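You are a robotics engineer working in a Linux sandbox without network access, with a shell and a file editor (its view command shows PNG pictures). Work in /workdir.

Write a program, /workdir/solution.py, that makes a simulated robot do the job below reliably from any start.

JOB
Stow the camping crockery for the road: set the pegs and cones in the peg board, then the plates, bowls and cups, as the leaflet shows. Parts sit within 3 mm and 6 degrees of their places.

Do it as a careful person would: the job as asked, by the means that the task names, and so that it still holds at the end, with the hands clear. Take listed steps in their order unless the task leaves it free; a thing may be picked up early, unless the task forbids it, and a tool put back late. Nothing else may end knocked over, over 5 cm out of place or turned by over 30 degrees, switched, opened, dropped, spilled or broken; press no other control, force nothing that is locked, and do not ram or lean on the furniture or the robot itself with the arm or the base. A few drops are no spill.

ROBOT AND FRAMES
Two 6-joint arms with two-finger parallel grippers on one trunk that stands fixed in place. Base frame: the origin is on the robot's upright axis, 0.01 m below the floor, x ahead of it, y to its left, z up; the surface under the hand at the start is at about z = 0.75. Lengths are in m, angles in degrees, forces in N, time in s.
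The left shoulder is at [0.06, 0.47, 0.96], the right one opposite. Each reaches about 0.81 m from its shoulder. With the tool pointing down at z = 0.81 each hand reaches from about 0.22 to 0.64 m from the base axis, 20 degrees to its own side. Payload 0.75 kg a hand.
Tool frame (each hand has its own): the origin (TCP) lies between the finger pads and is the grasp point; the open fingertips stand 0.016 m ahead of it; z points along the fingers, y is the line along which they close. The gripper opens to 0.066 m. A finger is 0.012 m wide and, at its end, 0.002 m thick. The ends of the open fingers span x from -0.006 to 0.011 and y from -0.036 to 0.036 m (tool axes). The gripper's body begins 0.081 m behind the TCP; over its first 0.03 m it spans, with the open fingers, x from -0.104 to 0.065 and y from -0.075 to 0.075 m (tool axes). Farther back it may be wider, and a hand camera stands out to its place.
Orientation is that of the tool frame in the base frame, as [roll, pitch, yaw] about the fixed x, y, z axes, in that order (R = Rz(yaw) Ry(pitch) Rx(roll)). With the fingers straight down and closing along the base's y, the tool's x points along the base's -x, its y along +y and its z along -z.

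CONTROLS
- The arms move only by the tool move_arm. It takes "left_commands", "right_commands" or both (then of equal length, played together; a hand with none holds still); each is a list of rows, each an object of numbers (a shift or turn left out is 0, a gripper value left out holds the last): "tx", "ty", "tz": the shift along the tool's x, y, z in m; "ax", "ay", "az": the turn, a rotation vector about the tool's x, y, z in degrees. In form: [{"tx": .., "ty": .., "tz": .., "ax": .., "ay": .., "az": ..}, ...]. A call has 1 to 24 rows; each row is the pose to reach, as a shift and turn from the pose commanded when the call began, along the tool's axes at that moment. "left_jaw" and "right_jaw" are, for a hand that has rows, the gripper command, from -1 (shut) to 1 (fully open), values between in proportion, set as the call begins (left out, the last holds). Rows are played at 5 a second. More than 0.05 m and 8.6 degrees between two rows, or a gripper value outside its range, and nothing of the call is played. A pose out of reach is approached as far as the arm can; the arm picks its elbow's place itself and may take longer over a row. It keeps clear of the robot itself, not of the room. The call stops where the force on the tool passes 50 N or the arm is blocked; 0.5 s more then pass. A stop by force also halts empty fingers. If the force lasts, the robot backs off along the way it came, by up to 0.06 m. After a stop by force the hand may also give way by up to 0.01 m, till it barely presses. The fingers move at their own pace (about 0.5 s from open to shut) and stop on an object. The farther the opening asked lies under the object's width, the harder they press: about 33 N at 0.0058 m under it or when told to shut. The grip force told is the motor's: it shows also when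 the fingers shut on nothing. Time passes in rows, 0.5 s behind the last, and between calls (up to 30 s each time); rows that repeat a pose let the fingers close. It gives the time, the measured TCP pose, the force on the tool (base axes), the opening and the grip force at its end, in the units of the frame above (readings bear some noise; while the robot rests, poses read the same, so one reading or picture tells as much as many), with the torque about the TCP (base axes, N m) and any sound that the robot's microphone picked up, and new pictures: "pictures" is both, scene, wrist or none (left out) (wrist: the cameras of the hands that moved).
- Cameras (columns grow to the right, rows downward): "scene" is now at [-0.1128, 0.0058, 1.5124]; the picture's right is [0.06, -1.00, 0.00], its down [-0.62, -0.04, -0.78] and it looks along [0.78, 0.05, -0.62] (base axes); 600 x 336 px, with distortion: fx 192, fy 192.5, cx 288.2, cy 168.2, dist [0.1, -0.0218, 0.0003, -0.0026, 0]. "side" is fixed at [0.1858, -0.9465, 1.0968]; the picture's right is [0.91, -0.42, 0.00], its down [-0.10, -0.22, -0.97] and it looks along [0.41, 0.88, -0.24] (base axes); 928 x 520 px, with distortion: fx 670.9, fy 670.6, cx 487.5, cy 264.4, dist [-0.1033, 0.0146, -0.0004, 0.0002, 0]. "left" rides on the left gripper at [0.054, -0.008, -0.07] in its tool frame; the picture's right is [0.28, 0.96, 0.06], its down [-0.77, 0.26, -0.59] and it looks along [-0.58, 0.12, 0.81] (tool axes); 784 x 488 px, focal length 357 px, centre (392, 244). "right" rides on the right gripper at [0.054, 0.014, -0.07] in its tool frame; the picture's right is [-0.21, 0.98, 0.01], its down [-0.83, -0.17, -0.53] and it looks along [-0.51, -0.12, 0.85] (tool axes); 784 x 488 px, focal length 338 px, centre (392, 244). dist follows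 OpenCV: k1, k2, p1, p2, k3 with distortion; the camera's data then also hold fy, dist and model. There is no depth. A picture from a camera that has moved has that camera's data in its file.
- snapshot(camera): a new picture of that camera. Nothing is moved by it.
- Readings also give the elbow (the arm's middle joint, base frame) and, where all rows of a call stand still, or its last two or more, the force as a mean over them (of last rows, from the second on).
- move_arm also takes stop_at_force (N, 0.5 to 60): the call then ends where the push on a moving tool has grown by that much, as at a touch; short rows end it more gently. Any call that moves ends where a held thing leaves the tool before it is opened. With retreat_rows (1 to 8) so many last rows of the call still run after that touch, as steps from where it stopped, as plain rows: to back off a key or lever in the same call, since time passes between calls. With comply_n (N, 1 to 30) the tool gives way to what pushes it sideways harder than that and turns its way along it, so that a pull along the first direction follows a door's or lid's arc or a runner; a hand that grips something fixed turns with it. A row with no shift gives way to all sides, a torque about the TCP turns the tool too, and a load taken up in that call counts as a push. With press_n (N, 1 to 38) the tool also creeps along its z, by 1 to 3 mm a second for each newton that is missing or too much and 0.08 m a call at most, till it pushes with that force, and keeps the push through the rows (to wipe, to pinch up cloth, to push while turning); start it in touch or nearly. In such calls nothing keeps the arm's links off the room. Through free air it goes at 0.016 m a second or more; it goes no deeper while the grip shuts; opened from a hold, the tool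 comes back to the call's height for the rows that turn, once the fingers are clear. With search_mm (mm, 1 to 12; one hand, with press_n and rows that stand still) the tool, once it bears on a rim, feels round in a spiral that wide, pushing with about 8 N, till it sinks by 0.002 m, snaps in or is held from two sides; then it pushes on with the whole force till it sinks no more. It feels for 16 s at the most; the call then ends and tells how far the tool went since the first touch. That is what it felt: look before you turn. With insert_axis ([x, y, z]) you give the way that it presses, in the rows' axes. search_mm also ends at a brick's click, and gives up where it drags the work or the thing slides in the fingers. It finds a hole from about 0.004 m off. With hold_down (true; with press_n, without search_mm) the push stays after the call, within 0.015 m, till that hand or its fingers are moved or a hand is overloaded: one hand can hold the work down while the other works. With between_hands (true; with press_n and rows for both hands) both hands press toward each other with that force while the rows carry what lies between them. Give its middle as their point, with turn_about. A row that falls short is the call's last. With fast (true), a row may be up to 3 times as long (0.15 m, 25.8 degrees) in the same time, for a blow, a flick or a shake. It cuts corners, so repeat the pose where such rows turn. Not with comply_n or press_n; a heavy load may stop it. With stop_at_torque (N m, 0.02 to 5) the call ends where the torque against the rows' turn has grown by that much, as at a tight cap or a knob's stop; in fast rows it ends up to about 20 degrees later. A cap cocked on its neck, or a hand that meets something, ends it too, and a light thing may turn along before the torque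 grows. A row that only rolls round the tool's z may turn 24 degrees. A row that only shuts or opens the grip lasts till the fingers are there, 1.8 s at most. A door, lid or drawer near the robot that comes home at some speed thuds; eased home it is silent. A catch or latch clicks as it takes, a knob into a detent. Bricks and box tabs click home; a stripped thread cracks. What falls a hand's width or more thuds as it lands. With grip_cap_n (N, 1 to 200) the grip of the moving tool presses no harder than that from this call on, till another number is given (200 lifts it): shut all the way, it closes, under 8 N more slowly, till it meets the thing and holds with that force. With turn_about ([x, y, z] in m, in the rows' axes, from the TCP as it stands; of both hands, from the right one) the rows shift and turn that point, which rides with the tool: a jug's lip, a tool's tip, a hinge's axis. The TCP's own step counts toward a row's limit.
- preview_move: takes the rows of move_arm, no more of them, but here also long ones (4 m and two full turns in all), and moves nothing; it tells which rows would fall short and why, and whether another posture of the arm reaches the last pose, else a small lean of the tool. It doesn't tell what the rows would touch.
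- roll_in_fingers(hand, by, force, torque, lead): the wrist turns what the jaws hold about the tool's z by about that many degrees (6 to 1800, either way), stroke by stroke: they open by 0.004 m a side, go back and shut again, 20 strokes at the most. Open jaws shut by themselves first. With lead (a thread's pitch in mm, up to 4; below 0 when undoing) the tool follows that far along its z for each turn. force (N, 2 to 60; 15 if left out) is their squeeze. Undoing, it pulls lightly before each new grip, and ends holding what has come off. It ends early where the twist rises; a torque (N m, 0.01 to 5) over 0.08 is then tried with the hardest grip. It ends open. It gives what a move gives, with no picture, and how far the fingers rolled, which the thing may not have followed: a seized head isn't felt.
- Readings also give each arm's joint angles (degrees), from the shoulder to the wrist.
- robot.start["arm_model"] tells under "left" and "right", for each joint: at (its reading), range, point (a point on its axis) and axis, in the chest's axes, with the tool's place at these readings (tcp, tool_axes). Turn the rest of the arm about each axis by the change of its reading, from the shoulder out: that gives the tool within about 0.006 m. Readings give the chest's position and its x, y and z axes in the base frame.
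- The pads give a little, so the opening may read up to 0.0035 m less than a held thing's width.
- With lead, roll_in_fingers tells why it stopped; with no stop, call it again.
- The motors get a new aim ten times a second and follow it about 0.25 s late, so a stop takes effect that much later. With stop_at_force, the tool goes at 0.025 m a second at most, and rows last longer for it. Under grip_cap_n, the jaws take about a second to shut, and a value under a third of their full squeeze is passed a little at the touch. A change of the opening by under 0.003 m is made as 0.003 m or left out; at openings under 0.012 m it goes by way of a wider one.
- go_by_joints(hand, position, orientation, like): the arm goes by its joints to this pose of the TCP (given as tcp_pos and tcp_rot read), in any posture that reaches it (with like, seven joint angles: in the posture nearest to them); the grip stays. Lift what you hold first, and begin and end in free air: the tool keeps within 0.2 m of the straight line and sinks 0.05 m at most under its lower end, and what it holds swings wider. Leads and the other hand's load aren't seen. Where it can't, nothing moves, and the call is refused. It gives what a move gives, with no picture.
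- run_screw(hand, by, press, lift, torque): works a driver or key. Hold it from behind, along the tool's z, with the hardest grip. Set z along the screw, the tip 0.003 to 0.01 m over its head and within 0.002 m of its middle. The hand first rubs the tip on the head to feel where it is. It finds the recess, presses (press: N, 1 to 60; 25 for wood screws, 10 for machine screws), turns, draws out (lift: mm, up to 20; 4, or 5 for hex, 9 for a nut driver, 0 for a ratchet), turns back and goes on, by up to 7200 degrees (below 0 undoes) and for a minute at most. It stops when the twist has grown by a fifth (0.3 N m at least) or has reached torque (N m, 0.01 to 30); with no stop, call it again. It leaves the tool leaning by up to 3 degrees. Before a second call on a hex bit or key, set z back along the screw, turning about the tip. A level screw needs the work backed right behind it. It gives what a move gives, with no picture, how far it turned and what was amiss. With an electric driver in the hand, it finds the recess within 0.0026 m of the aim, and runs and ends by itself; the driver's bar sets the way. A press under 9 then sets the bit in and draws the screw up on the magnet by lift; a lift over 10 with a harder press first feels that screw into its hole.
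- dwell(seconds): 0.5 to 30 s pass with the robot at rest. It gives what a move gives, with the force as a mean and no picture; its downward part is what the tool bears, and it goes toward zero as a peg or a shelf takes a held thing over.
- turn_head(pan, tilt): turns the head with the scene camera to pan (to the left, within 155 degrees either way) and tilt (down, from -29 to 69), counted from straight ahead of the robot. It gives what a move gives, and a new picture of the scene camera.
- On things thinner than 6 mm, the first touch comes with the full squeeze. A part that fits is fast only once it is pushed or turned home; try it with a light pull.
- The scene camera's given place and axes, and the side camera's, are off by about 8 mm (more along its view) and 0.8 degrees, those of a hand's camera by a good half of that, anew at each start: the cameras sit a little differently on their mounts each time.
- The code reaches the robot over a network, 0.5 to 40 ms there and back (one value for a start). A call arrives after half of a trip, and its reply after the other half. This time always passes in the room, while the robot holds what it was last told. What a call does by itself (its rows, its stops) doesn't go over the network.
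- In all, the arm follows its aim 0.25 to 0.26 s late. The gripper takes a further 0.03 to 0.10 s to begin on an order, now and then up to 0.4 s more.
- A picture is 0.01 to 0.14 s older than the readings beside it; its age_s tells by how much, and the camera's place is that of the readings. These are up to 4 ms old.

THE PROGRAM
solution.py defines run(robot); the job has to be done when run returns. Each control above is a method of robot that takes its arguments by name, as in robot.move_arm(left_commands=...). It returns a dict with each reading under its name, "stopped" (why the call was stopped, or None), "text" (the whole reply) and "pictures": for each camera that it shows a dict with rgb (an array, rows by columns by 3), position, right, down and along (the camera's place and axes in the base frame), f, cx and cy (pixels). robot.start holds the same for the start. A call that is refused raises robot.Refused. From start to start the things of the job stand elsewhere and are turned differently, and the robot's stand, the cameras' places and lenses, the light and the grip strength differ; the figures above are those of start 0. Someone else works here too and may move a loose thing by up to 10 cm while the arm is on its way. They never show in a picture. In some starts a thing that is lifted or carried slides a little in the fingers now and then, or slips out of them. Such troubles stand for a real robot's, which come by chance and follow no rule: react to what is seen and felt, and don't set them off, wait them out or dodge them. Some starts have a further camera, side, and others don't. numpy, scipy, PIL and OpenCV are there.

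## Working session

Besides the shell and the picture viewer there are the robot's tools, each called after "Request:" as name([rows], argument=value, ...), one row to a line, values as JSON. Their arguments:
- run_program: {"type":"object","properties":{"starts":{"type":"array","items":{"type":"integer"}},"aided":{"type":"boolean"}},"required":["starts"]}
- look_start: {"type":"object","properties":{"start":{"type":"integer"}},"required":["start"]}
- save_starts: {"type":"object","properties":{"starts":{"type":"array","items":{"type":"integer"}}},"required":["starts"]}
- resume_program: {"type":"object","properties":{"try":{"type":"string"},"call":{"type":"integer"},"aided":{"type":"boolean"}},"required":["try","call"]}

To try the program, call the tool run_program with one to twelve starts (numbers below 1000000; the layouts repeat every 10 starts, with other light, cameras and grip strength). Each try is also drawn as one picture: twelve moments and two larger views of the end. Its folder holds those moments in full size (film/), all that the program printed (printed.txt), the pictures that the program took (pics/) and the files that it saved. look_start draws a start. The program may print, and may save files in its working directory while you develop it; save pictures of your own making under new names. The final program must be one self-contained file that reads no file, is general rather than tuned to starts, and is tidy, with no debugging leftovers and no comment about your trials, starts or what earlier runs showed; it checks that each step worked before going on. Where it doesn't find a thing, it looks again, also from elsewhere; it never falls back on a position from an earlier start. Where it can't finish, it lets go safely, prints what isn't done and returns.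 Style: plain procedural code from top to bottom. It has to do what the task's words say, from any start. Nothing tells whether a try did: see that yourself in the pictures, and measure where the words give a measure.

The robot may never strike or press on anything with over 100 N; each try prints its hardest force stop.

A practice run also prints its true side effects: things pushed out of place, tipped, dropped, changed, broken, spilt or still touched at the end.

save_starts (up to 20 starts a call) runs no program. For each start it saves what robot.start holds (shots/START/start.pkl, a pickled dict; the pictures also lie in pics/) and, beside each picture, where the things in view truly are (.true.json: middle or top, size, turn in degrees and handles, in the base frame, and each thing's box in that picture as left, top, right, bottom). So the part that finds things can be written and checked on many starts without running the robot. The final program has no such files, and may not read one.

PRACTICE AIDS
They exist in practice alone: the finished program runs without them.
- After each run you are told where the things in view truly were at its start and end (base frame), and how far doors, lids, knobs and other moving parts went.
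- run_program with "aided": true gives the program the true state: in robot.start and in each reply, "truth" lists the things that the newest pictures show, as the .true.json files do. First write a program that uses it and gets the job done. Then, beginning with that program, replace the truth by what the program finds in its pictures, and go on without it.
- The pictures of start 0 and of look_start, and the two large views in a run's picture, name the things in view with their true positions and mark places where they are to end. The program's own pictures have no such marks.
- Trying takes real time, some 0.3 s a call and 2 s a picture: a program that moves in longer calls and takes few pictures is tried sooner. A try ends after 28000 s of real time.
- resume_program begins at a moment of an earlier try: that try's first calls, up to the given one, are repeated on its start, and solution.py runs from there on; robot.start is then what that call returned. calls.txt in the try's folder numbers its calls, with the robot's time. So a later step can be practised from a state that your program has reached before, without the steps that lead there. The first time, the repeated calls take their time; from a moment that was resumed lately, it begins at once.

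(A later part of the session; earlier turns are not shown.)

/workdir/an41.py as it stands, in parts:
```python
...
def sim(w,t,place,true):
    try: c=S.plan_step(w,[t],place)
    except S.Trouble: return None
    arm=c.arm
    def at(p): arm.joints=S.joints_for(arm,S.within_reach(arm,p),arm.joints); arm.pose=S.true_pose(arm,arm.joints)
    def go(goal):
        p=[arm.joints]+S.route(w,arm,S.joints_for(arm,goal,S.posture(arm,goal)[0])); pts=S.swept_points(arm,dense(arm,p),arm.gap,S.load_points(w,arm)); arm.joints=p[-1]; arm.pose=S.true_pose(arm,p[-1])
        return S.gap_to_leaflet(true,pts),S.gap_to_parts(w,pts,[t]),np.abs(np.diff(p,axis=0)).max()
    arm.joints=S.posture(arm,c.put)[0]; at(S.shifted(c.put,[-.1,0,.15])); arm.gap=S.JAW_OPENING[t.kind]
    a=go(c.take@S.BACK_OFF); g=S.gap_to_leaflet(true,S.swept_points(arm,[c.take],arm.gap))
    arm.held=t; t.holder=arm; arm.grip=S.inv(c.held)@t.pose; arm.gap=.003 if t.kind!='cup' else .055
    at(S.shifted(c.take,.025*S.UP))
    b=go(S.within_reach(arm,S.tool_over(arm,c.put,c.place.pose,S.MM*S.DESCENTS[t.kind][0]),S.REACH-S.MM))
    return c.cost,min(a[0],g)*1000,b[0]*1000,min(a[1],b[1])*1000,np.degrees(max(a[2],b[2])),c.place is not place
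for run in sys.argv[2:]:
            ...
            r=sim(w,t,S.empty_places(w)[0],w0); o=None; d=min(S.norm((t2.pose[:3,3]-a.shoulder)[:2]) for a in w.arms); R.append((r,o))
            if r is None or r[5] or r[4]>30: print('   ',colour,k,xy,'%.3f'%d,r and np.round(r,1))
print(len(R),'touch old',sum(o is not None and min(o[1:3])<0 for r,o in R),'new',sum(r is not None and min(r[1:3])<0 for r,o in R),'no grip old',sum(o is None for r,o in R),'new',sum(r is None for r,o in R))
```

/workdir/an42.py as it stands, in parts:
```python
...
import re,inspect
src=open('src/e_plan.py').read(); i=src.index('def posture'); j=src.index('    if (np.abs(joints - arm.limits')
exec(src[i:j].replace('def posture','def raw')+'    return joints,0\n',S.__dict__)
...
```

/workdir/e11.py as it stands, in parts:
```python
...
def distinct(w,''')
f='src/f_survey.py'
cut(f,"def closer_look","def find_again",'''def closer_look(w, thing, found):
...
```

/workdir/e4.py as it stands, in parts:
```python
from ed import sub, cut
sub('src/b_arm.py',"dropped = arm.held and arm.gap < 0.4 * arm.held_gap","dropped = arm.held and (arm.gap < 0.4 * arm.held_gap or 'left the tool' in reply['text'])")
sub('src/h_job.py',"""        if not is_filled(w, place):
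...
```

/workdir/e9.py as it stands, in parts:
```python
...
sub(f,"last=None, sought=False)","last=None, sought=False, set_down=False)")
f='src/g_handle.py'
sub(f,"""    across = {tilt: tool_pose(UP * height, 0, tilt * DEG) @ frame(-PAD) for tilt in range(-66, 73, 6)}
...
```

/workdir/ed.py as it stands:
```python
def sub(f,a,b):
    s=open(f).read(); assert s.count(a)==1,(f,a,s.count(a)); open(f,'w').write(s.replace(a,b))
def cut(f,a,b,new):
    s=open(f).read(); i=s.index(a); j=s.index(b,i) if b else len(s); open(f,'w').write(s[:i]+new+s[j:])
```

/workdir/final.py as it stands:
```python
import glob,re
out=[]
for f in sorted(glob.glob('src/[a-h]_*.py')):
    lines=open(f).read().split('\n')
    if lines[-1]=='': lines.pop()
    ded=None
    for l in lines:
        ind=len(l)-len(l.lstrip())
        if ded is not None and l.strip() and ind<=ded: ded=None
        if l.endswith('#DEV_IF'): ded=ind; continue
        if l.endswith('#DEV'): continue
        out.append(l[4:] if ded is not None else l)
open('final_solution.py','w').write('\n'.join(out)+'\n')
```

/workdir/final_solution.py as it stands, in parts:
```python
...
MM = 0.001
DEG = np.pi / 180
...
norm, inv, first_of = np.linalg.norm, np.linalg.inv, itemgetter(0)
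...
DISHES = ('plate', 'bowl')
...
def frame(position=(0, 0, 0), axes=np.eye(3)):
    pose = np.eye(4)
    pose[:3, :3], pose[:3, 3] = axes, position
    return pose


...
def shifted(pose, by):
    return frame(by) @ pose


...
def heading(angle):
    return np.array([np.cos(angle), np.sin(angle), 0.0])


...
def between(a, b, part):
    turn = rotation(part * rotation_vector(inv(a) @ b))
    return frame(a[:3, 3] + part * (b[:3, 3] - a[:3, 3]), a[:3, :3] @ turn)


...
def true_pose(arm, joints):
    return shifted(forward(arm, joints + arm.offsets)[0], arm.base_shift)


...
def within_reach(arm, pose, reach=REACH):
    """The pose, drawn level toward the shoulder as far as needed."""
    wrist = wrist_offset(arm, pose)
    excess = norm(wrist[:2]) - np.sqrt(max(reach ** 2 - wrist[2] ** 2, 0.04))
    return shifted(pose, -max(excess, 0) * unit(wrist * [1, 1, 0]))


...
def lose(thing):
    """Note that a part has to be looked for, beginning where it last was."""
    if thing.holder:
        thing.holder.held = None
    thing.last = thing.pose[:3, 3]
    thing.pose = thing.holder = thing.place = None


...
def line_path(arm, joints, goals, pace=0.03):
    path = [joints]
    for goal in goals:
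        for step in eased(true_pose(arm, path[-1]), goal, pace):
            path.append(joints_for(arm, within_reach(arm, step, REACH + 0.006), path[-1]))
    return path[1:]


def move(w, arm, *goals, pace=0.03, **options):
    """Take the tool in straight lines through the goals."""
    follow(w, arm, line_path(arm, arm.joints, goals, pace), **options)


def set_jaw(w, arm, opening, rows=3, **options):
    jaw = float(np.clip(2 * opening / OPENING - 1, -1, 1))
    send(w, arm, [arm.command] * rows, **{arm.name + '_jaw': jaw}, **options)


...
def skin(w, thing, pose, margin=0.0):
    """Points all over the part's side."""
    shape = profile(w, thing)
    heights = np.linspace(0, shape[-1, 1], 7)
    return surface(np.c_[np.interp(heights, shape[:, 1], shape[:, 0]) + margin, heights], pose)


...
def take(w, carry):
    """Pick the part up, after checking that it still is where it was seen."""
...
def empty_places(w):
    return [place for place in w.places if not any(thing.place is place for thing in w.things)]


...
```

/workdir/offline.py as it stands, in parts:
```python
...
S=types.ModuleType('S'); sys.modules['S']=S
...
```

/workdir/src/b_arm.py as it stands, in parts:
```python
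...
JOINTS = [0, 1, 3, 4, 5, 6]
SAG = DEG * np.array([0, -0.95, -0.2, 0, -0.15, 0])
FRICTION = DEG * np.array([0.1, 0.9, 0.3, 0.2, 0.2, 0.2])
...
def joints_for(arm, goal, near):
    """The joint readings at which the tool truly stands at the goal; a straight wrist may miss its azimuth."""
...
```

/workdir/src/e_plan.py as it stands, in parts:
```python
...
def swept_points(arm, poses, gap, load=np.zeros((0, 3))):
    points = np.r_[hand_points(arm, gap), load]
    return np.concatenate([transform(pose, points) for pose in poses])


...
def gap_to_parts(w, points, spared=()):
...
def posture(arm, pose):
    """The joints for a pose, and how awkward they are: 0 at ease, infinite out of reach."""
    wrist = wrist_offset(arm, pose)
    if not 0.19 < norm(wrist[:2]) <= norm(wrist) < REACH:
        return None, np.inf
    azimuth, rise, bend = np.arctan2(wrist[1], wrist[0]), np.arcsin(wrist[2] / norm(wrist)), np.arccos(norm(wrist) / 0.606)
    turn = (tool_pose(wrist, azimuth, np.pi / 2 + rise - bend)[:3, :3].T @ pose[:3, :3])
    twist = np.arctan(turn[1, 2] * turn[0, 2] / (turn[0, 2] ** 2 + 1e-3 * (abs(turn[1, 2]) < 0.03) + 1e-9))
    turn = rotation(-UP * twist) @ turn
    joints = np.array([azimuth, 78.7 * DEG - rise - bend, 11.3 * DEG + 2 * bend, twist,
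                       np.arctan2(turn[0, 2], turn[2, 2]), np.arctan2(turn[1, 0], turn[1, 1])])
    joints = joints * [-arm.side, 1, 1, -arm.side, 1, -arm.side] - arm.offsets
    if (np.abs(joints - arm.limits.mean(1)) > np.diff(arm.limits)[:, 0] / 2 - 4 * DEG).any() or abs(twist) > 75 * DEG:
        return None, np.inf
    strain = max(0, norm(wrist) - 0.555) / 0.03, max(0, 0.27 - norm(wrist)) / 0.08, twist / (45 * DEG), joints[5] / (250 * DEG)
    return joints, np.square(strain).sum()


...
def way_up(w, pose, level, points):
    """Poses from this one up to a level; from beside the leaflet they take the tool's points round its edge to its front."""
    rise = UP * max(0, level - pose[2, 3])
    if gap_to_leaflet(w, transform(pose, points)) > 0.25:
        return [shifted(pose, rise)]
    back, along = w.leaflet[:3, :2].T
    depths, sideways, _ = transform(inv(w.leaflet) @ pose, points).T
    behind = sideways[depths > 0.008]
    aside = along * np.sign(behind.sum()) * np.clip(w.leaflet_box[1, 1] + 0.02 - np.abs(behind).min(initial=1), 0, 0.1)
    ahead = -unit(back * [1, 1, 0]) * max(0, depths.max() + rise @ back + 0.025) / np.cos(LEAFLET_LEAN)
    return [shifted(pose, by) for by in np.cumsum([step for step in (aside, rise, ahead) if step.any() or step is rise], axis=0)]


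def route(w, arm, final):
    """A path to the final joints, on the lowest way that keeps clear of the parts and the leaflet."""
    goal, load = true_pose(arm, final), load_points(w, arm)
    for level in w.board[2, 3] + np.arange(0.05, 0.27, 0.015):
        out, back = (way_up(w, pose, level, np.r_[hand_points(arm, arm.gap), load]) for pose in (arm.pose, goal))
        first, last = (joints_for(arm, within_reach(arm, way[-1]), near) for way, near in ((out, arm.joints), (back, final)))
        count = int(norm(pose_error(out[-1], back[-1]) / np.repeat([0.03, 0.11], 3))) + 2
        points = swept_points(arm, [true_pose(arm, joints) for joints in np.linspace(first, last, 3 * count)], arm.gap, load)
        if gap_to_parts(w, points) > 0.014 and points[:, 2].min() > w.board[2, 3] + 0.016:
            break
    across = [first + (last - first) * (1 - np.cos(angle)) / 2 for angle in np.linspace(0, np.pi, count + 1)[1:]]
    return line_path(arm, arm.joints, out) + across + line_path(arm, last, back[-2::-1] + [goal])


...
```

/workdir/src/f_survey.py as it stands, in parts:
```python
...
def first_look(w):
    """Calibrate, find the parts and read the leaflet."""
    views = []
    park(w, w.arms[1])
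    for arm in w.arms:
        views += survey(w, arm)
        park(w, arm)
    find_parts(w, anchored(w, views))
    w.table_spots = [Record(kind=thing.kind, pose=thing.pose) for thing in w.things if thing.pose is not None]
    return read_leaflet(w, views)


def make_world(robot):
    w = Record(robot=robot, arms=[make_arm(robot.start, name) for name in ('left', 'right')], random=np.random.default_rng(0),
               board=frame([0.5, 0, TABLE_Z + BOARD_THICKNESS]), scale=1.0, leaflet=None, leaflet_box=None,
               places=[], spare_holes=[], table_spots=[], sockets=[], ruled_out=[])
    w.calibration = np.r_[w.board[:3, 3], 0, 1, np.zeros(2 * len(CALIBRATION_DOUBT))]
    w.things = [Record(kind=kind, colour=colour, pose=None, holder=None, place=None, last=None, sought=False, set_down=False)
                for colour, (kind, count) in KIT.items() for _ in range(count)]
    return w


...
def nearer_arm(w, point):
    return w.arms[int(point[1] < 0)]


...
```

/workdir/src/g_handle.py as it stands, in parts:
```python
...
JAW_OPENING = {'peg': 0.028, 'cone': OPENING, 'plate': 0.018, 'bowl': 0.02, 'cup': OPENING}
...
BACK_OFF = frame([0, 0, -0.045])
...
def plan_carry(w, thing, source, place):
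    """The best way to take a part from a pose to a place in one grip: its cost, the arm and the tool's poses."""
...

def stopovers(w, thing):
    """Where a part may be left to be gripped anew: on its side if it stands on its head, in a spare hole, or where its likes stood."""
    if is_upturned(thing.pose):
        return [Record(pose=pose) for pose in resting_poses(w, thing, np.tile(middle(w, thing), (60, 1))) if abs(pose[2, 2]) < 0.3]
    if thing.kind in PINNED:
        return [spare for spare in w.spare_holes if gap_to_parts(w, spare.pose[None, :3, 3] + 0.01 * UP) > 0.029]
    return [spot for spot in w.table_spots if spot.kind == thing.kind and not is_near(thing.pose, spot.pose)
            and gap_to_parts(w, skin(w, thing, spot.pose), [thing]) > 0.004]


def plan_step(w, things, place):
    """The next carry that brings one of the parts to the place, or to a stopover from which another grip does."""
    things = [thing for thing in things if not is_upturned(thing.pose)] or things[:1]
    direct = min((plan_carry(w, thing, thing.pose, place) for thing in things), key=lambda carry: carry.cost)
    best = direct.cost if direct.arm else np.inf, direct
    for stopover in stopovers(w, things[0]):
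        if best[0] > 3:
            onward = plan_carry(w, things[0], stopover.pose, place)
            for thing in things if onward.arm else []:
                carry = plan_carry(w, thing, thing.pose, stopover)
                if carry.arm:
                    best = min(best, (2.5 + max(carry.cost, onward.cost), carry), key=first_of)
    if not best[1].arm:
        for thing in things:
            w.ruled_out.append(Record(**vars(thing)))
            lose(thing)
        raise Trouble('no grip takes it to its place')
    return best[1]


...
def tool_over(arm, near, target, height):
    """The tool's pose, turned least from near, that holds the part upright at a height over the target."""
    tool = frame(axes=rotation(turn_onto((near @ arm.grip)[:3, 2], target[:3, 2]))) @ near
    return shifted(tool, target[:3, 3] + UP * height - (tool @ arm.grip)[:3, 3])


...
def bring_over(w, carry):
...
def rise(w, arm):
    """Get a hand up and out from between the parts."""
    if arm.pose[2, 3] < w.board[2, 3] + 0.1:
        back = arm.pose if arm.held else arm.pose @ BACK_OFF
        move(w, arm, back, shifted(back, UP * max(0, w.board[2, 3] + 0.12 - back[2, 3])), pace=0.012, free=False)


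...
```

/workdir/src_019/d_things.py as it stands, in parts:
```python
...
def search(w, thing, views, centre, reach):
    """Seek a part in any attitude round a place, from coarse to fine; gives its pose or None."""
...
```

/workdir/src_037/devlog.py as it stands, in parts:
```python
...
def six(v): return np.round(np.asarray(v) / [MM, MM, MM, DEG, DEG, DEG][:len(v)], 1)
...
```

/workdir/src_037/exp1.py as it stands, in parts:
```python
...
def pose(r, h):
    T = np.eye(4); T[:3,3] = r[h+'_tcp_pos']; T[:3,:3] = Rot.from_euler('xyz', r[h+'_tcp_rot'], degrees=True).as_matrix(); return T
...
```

```bash
cd /workdir && python3 - <<'E'
from ed import sub,cut
sub('src/e_plan.py',"np.diff(arm.limits)[:, 0] / 2 - 4 * DEG).any()","np.diff(arm.limits)[:, 0] / 2 - JOINT_MARGINS).any()")
sub('src/b_arm.py',"SAG = DEG","JOINT_MARGINS = DEG * np.array([4, 1, 4, 4, 4, 4])\nSAG = DEG")
sub('an41.py',"int(re.search(r'CHECKPOINT (\\d+) '+colour,T)[1]))","int(re.search(r'CHECKPOINT (\\d+) '+colour,T)[1])); t=min((t for t in w1.things if t.colour==colour),key=lambda t:t.pose[0,3]); t.place=S.empty_places(w1)[0]; t.pose=t.place.pose")
sub('an41.py',"np.degrees(max(a[2],b[2])),c.place is not place","np.degrees(max(a[2],b[2])),c.place is not place,np.degrees(S.joints_for(arm,c.take,S.posture(arm,c.take)[0])[1]),np.degrees(np.arccos(-c.take[2,2]))")
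sub('an41.py',"r[4]>30:","r[4]>30 or r[6]>67.5:")
E
export OMP_NUM_THREADS=1 OPENBLAS_NUM_THREADS=1; python3 an41.py 0 026_start30 031_start51 031_start42 031_start43 026_start34 > v/o1.txt 2>&1 & python3 an41.py 1 026_start35 026_start36 031_start47 026_start38 031_start49 > v/o2.txt 2>&1; wait; cat v/o1.txt v/o2.txt | sed 's/foot.*//; s/  */ /g' | cut -c1-130
```

```text
026_start30 
031_start51 
 orange 13 [ 860. -427.8] 0.801 [ 5.9 27.7 33.5 15. 10. 0. 68.2 60.4]
031_start42 
031_start43 
 orange 8 [ 807.2 -282. ] 0.771 [ 6.9 87.9 61. 17. 10.3 0. 68.9 52.4]
 orange 10 [ 797. -288.8] 0.759 [ 5.9 96.1 54. 14.4 10.7 0. 68.5 44.4]
026_start34 
250 touch old 0 new 1 no grip old 250 new 0
026_start35 
026_start36 
 orange 2 [ 858.7 -398.5] 0.802 None
 orange 6 [ 874.7 -344.2] 0.824 None
 orange 10 [ 876.1 -322.9] 0.829 None
 orange 13 [ 839.6 -339. ] 0.791 [ 7.3 49.3 27.9 4.7 10.4 0. 67.8 60.4]
 orange 16 [ 857.4 -377.6] 0.803 None
 orange 17 [ 813.6 -407.3] 0.756 [ 3.1 74.8 46.4 14.2 13. 0. 67.6 36.4]
 orange 22 [ 834.4 -341.3] 0.785 [ 5.4 52.7 30.5 2.9 14.6 0. 67.8 52.4]
 orange 23 [ 799.8 -307. ] 0.758 [ 3.3 33.9 -2.5 -2.5 10.5 0. 68.3 36.4]
031_start47 
 orange 10 [ 872.5 -424.1] 0.814 None
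 orange 16 [ 830.6 -358.9] 0.779 [ 4.6 49.7 24.1 14.5 16.7 0. 68.6 44.4]
 orange 17 [ 866.1 -396.6] 0.810 None
026_start38 
 orange 7 [ 832.9 -302.9] 0.791 [ 5.3 35.3 8. 8. 10.7 0. 68.6 52.4]
 orange 8 [ 846.5 -345.9] 0.796 [ 5.8 54.3 42.3 16.8 10.3 0. 68.3 60.4]
 orange 14 [ 855.6 -435.4] 0.796 [ 5.9 90.4 57.9 16.8 10. 0. 68.3 60.4]
 orange 17 [ 835.9 -324.7] 0.789 [ 5.2 35. 29. 15. 13.7 0. 68. 52.4]
 orange 24 [ 887.1 -400.4] 0.830 None
031_start49 
 teal 2 [807.8 164.4] 0.808 None
 orange 8 [ 848. -455.4] 0.788 [ 5.2 67.9 43.4 14.5 10.6 0. 68.5 52.4]
 orange 12 [ 835.7 -422.2] 0.777 [ 4.7 40.6 40.6 16. 12.5 0. 69. 44.4]
 orange 21 [ 831.7 -372.5] 0.778 [ 4.7 27. -1.6 -1.6 11.7 0. 69.2 44.4]
250 touch old 0 new 5 no grip old 250 new 8
```

```bash
cd /workdir && python3 - <<'E'
from ed import sub,cut
old=open('src_037/g_handle.py').read()
cut('src/g_handle.py','def stopovers(w, thing):','def plan_step',old[old.index('def stopovers'):old.index('def plan_step')])
sub('src/f_survey.py','''    w.table_spots = [Record(kind=thing.kind, pose=thing.pose) for thing in w.things if thing.pose is not None]
''','')
sub('src/f_survey.py',' table_spots=[],','')
sub('src/e_plan.py','''    strain = max(0, norm(wrist) - 0.555) / 0.03, max(0, 0.27 - norm(wrist)) / 0.08, twist / (45 * DEG), joints[5] / (250 * DEG)
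''','''    strain = (max(0, norm(wrist) - 0.555) / 0.03, max(0, 0.27 - norm(wrist)) / 0.08, twist / (45 * DEG), joints[5] / (250 * DEG),
              max(0, joints[1] - arm.limits[1, 1] + 4 * DEG) / (2 * DEG))
''')
sub('src/e_plan.py','''    """Poses from this one up to a level; from beside the leaflet they take the tool's points round its edge to its front."""''','''    """Three poses that take the tool's points away from the leaflet's edge, up to a level and out in front of the leaflet."""''')
sub('src/e_plan.py','''        return [shifted(pose, rise)]
''','''        return [pose] + [shifted(pose, rise)] * 2
''')
sub('src/e_plan.py','''np.cumsum([step for step in (aside, rise, ahead) if step.any() or step is rise], axis=0)]''','''np.cumsum([aside, rise, ahead], axis=0)]''')
sub('src/e_plan.py','''        points = swept_points(arm, [true_pose(arm, joints) for joints in np.linspace(first, last, 3 * count)], arm.gap, load)
''','''        poses = [within_reach(arm, between(*way[1:], part)) for way in (out, back) for part in (0, 0.25, 0.5, 0.75)]
        points = swept_points(arm, poses + [true_pose(arm, joints) for joints in np.linspace(first, last, 3 * count)], arm.gap, load)
''')
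sub('src/e_plan.py','''line_path(arm, arm.joints, out) + across + line_path(arm, last, back[-2::-1] + [goal])''','''line_path(arm, arm.joints, changes([arm.pose, *out])) + across + line_path(arm, last, changes([*back[::-1], goal]))''')
sub('src/e_plan.py','''def route(w, arm, final):''','''def changes(poses):
    """The poses that differ from the one before, or else the last."""
    return [pose for before, pose in zip(poses, poses[1:]) if (pose != before).any()] or poses[-1:]


def route(w, arm, final):''')
sub('an41.py',"r[4]>30 or r[6]>67.5:","r[4]>30 or r[3]<min(r[2],10)-1:")
E
export OMP_NUM_THREADS=1 OPENBLAS_NUM_THREADS=1; python3 an41.py 0 026_start30 031_start51 031_start42 031_start43 026_start34 > v/o1.txt 2>&1 & python3 an41.py 1 026_start35 026_start36 031_start47 026_start38 031_start49 > v/o2.txt 2>&1; wait; cat v/o1.txt v/o2.txt | grep -v foot | sed 's/  */ /g' | cut -c1-130
cat > src/x_far.py <<'E'


# ---- development: push the far dishes farther back, toward the leaflet, then stow the dishes alone
_stow = stow
def stow(w):
    w.places = [p for p in w.places if p.kind in DISHES]
    for kind in DISHES:
        thing = max((t for t in w.things if t.kind == kind), key=lambda t: t.pose[0, 3])
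        arm = nearer_arm(w, thing.pose[:3, 3]); best = None
        for far in (0.795, 0.785, 0.77):
            for a in range(45, -1, -1):
                pose = frame(np.r_[(arm.shoulder + far * heading(-arm.side * a * DEG))[:2], thing.pose[2, 3]])
                if gap_to_parts(w, skin(w, thing, pose), [thing]) > 0.012: break
            best = plan_carry(w, thing, thing.pose, Record(pose=pose))
            if best.arm: break
        print('FAR', kind, far, six(pose[:3, 3]), best.cost)
        if best.arm:
            take(w, best); bring_over(w, best)
            move(w, arm, tool_over(arm, best.put, pose, MM), pace=0.008, free=False)
            arm.held = thing.holder = None
            set_jaw(w, arm, JAW_OPENING[kind]); move(w, arm, arm.pose @ BACK_OFF, pace=0.012); lose(thing); rise(w, arm)
    _stow(w)
E
./build.sh src/x_far.py
```

```text
 orange 3 [ 664.8 -426.6] 0.606 [ 0.3 152.5 97.3 3.4 4.6 0. 39.8 20.4]
 orange 7 [ 648.2 -443. ] 0.589 [ 0.2 164.3 107.3 5.4 4.6 0. 37.2 20.4]
 orange 15 [ 674.9 -418.9] 0.617 [ 0.3 145.9 90.1 6.8 4.3 0. 41.9 20.4]
 orange 21 [ 649.5 -459.5] 0.590 [ 0.3 152.2 89.3 4.8 4.5 0. 38.2 20.4]
250 touch old 0 new 1 no grip old 250 new 0
 orange 12 [ 697.7 -306.9] 0.658 [ 0.3 121.3 74.5 -0.5 3.8 0. 50.5 20.4]
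 orange 22 [ 701.9 -304.6] 0.663 [ 0.3 119.3 71.5 2.1 3.8 0. 51.6 20.4]
 orange 2 [ 858.7 -398.5] 0.802 None
 orange 6 [ 874.7 -344.2] 0.824 None
 orange 10 [ 876.1 -322.9] 0.829 None
 orange 13 [ 839.6 -339. ] 0.791 [ 7.8 49.3 28.6 6.7 9.8 0. 67.8 60.4]
 orange 16 [ 857.4 -377.6] 0.803 None
 orange 10 [ 872.5 -424.1] 0.814 None
 orange 17 [ 866.1 -396.6] 0.810 None
 orange 24 [ 887.1 -400.4] 0.830 None
 teal 2 [807.8 164.4] 0.808 None
250 touch old 0 new 5 no grip old 250 new 8
```

Request:
run_program(starts=[11,12,17,19])

```text
start 11: the program ran to its end; ended at 312 s after 178 calls; force stops 0; side effects: none; picture: runs/041_start11/film.png
truly, at the start (base frame, m): 
truly, at the end (base frame, m): 
Everything is stowed.
real time 257 cpu 35

start 12: the program ran to its end; ended at 369 s after 233 calls; force stops 0; side effects: none; picture: runs/041_start12/film.png
truly, at the start (base frame, m): 
truly, at the end (base frame, m): 
Everything is stowed.
real time 308 cpu 39

start 17: the program ran to its end; ended at 339 s after 206 calls; force stops 0; side effects: none; picture: runs/041_start17/film.png
truly, at the start (base frame, m): 
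truly, at the end (base frame, m): 
Everything is stowed.
real time 279 cpu 36

start 19: the program ran to its end; ended at 348 s after 212 calls; force stops 0; side effects: none; picture: runs/041_start19/film.png
truly, at the start (base frame, m): 
truly, at the end (base frame, m): 
Everything is stowed.
real time 286 cpu 37
```

```bash
cd /workdir && for s in 11 12 17 19; do echo == $s; grep -E "FAR|TROUBLE|STOP|CARRY|Error|Stopped" runs/041_start$s/out.txt | sed 's/  */ /g; s/cpu.*//' | cut -c1-130; done; python3 final.py; cp final_solution.py solution.py
```

```text
== 11
FAR plate 0.77 [604.7 -74.5 745. ] 12
FAR bowl 0.77 [604.7 74.5 745.2] 12
CARRY 35 teal (1, 2) left direct cost 0.4 from [501.8 329.3 745.2] tilt 31 
CARRY 63 teal (1, 2) left direct cost 0.7 from [677.6 207.4 745. ] tilt 23 
CARRY 106 orange (4, 2) right direct cost 0.3 from [ 636.8 -324.5 744.8] tilt 20 
CARRY 134 orange (4, 2) right direct cost 0.9 from [ 774.6 -435. 745.2] tilt 28 
== 12
FAR plate 0.77 [604.4 -74.6 740. ] 12
FAR bowl 0.77 [604.4 74.4 740. ] 12
CARRY 35 teal (1, 2) left direct cost 0.5 from [677.2 261.1 740. ] tilt 31 
CARRY 95 teal (1, 2) left direct cost 0.6 from [471.4 363.2 739.9] tilt 31 
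CARRY 151 orange (4, 2) right direct cost 0.3 from [ 661.2 -308. 739.9] tilt 20 
CARRY 183 orange (4, 2) right direct cost 0.3 from [ 706.1 -440. 740. ] tilt 20 
== 17
FAR plate 0.77 [604.6 -74.4 738.4] 12
FAR bowl 0.77 [604.6 74.6 738.1] 12
CARRY 35 teal (1, 2) left direct cost 0.4 from [735.2 258. 738.4] tilt 31 
CARRY 87 teal (1, 2) left direct cost 0.4 from [522.7 365.1 738.4] tilt 31 
CARRY 128 orange (4, 2) right direct cost 0.3 from [ 662.6 -290.1 738.1] tilt 20 
CARRY 161 orange (4, 2) right direct cost 1.4 from [ 780.3 -392.1 738.1] tilt 28 
== 19
FAR plate 0.77 [604.5 -74.6 742.3] 12
FAR bowl 0.77 [604.5 74.4 742.4] 12
CARRY 35 teal (1, 2) left direct cost 0.4 from [394. 304.3 742.5] tilt 31 
CARRY 66 teal (1, 2) left direct cost 0.3 from [720.7 201.7 742.3] tilt 31 
CARRY 114 orange (4, 2) right direct cost 0.3 from [ 656. -333.8 742.1] tilt 20 
CARRY 155 orange (4, 2) right direct cost 1.1 from [ 775.4 -424. 742.4] tilt 28 
```

```bash
cd /workdir && ls && python3 final.py && python3 unused.py && cmp final_solution.py solution.py; wc -l solution.py; cat src/x_far.py; cat build.sh
```

```text
__pycache__
an1.py
an10.py
an11.py
an12.py
an13.py
an14.py
an15.py
an16.py
an17.py
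an18.py
an19.py
an2.py
an20.py
an21.py
an22.py
an23.py
an24.py
an25.py
an26.py
an27.py
an28.py
an29.py
an3.py
an30.py
an31.py
an32.py
an33.py
an34.py
an35.py
an36.py
an37.py
an38.py
an39.py
an4.py
an40.py
an41.py
an42.py
an5.py
an6.py
an7.py
an8.py
an9.py
build.sh
cal.pkl
crop.py
dry.py
dsum.sh
e1.py
e10.py
e11.py
e2.py
e3.py
e4.py
e5.py
e6.py
e7.py
e8.py
e9.py
ed.py
final.py
final_037.py
final_solution.py
gaps.py
held.py
lean.py
logs.py
mont.py
mounts.pkl
offline.py
panel.pkl
part.sh
pics
pics.py
reg.py
rel.py
replay.py
resume.sh
runs
shots
solution.py
src
src_013
src_019
src_026
src_031
src_037
start0
strip.py
summ.sh
unused.py
v
unused top ['run']
attrs never read {None}
longest line 155
1768 solution.py


# ---- development: push the far dishes farther back, toward the leaflet, then stow the dishes alone
_stow = stow
def stow(w):
    w.places = [p for p in w.places if p.kind in DISHES]
    for kind in DISHES:
        thing = max((t for t in w.things if t.kind == kind), key=lambda t: t.pose[0, 3])
        arm = nearer_arm(w, thing.pose[:3, 3]); best = None
        for far in (0.795, 0.785, 0.77):
            for a in range(45, -1, -1):
                pose = frame(np.r_[(arm.shoulder + far * heading(-arm.side * a * DEG))[:2], thing.pose[2, 3]])
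                if gap_to_parts(w, skin(w, thing, pose), [thing]) > 0.012: break
            best = plan_carry(w, thing, thing.pose, Record(pose=pose))
            if best.arm: break
        print('FAR', kind, far, six(pose[:3, 3]), best.cost)
        if best.arm:
            take(w, best); bring_over(w, best)
            move(w, arm, tool_over(arm, best.put, pose, MM), pace=0.008, free=False)
            arm.held = thing.holder = None
            set_jaw(w, arm, JAW_OPENING[kind]); move(w, arm, arm.pose @ BACK_OFF, pace=0.012); lose(thing); rise(w, arm)
    _stow(w)
#!/bin/bash
# development build: parts + given main + logging wrapper
cd /workdir; cat src/[a-h]_*.py "$@" src/devlog.py > solution.py; python3 -m py_compile solution.py
```

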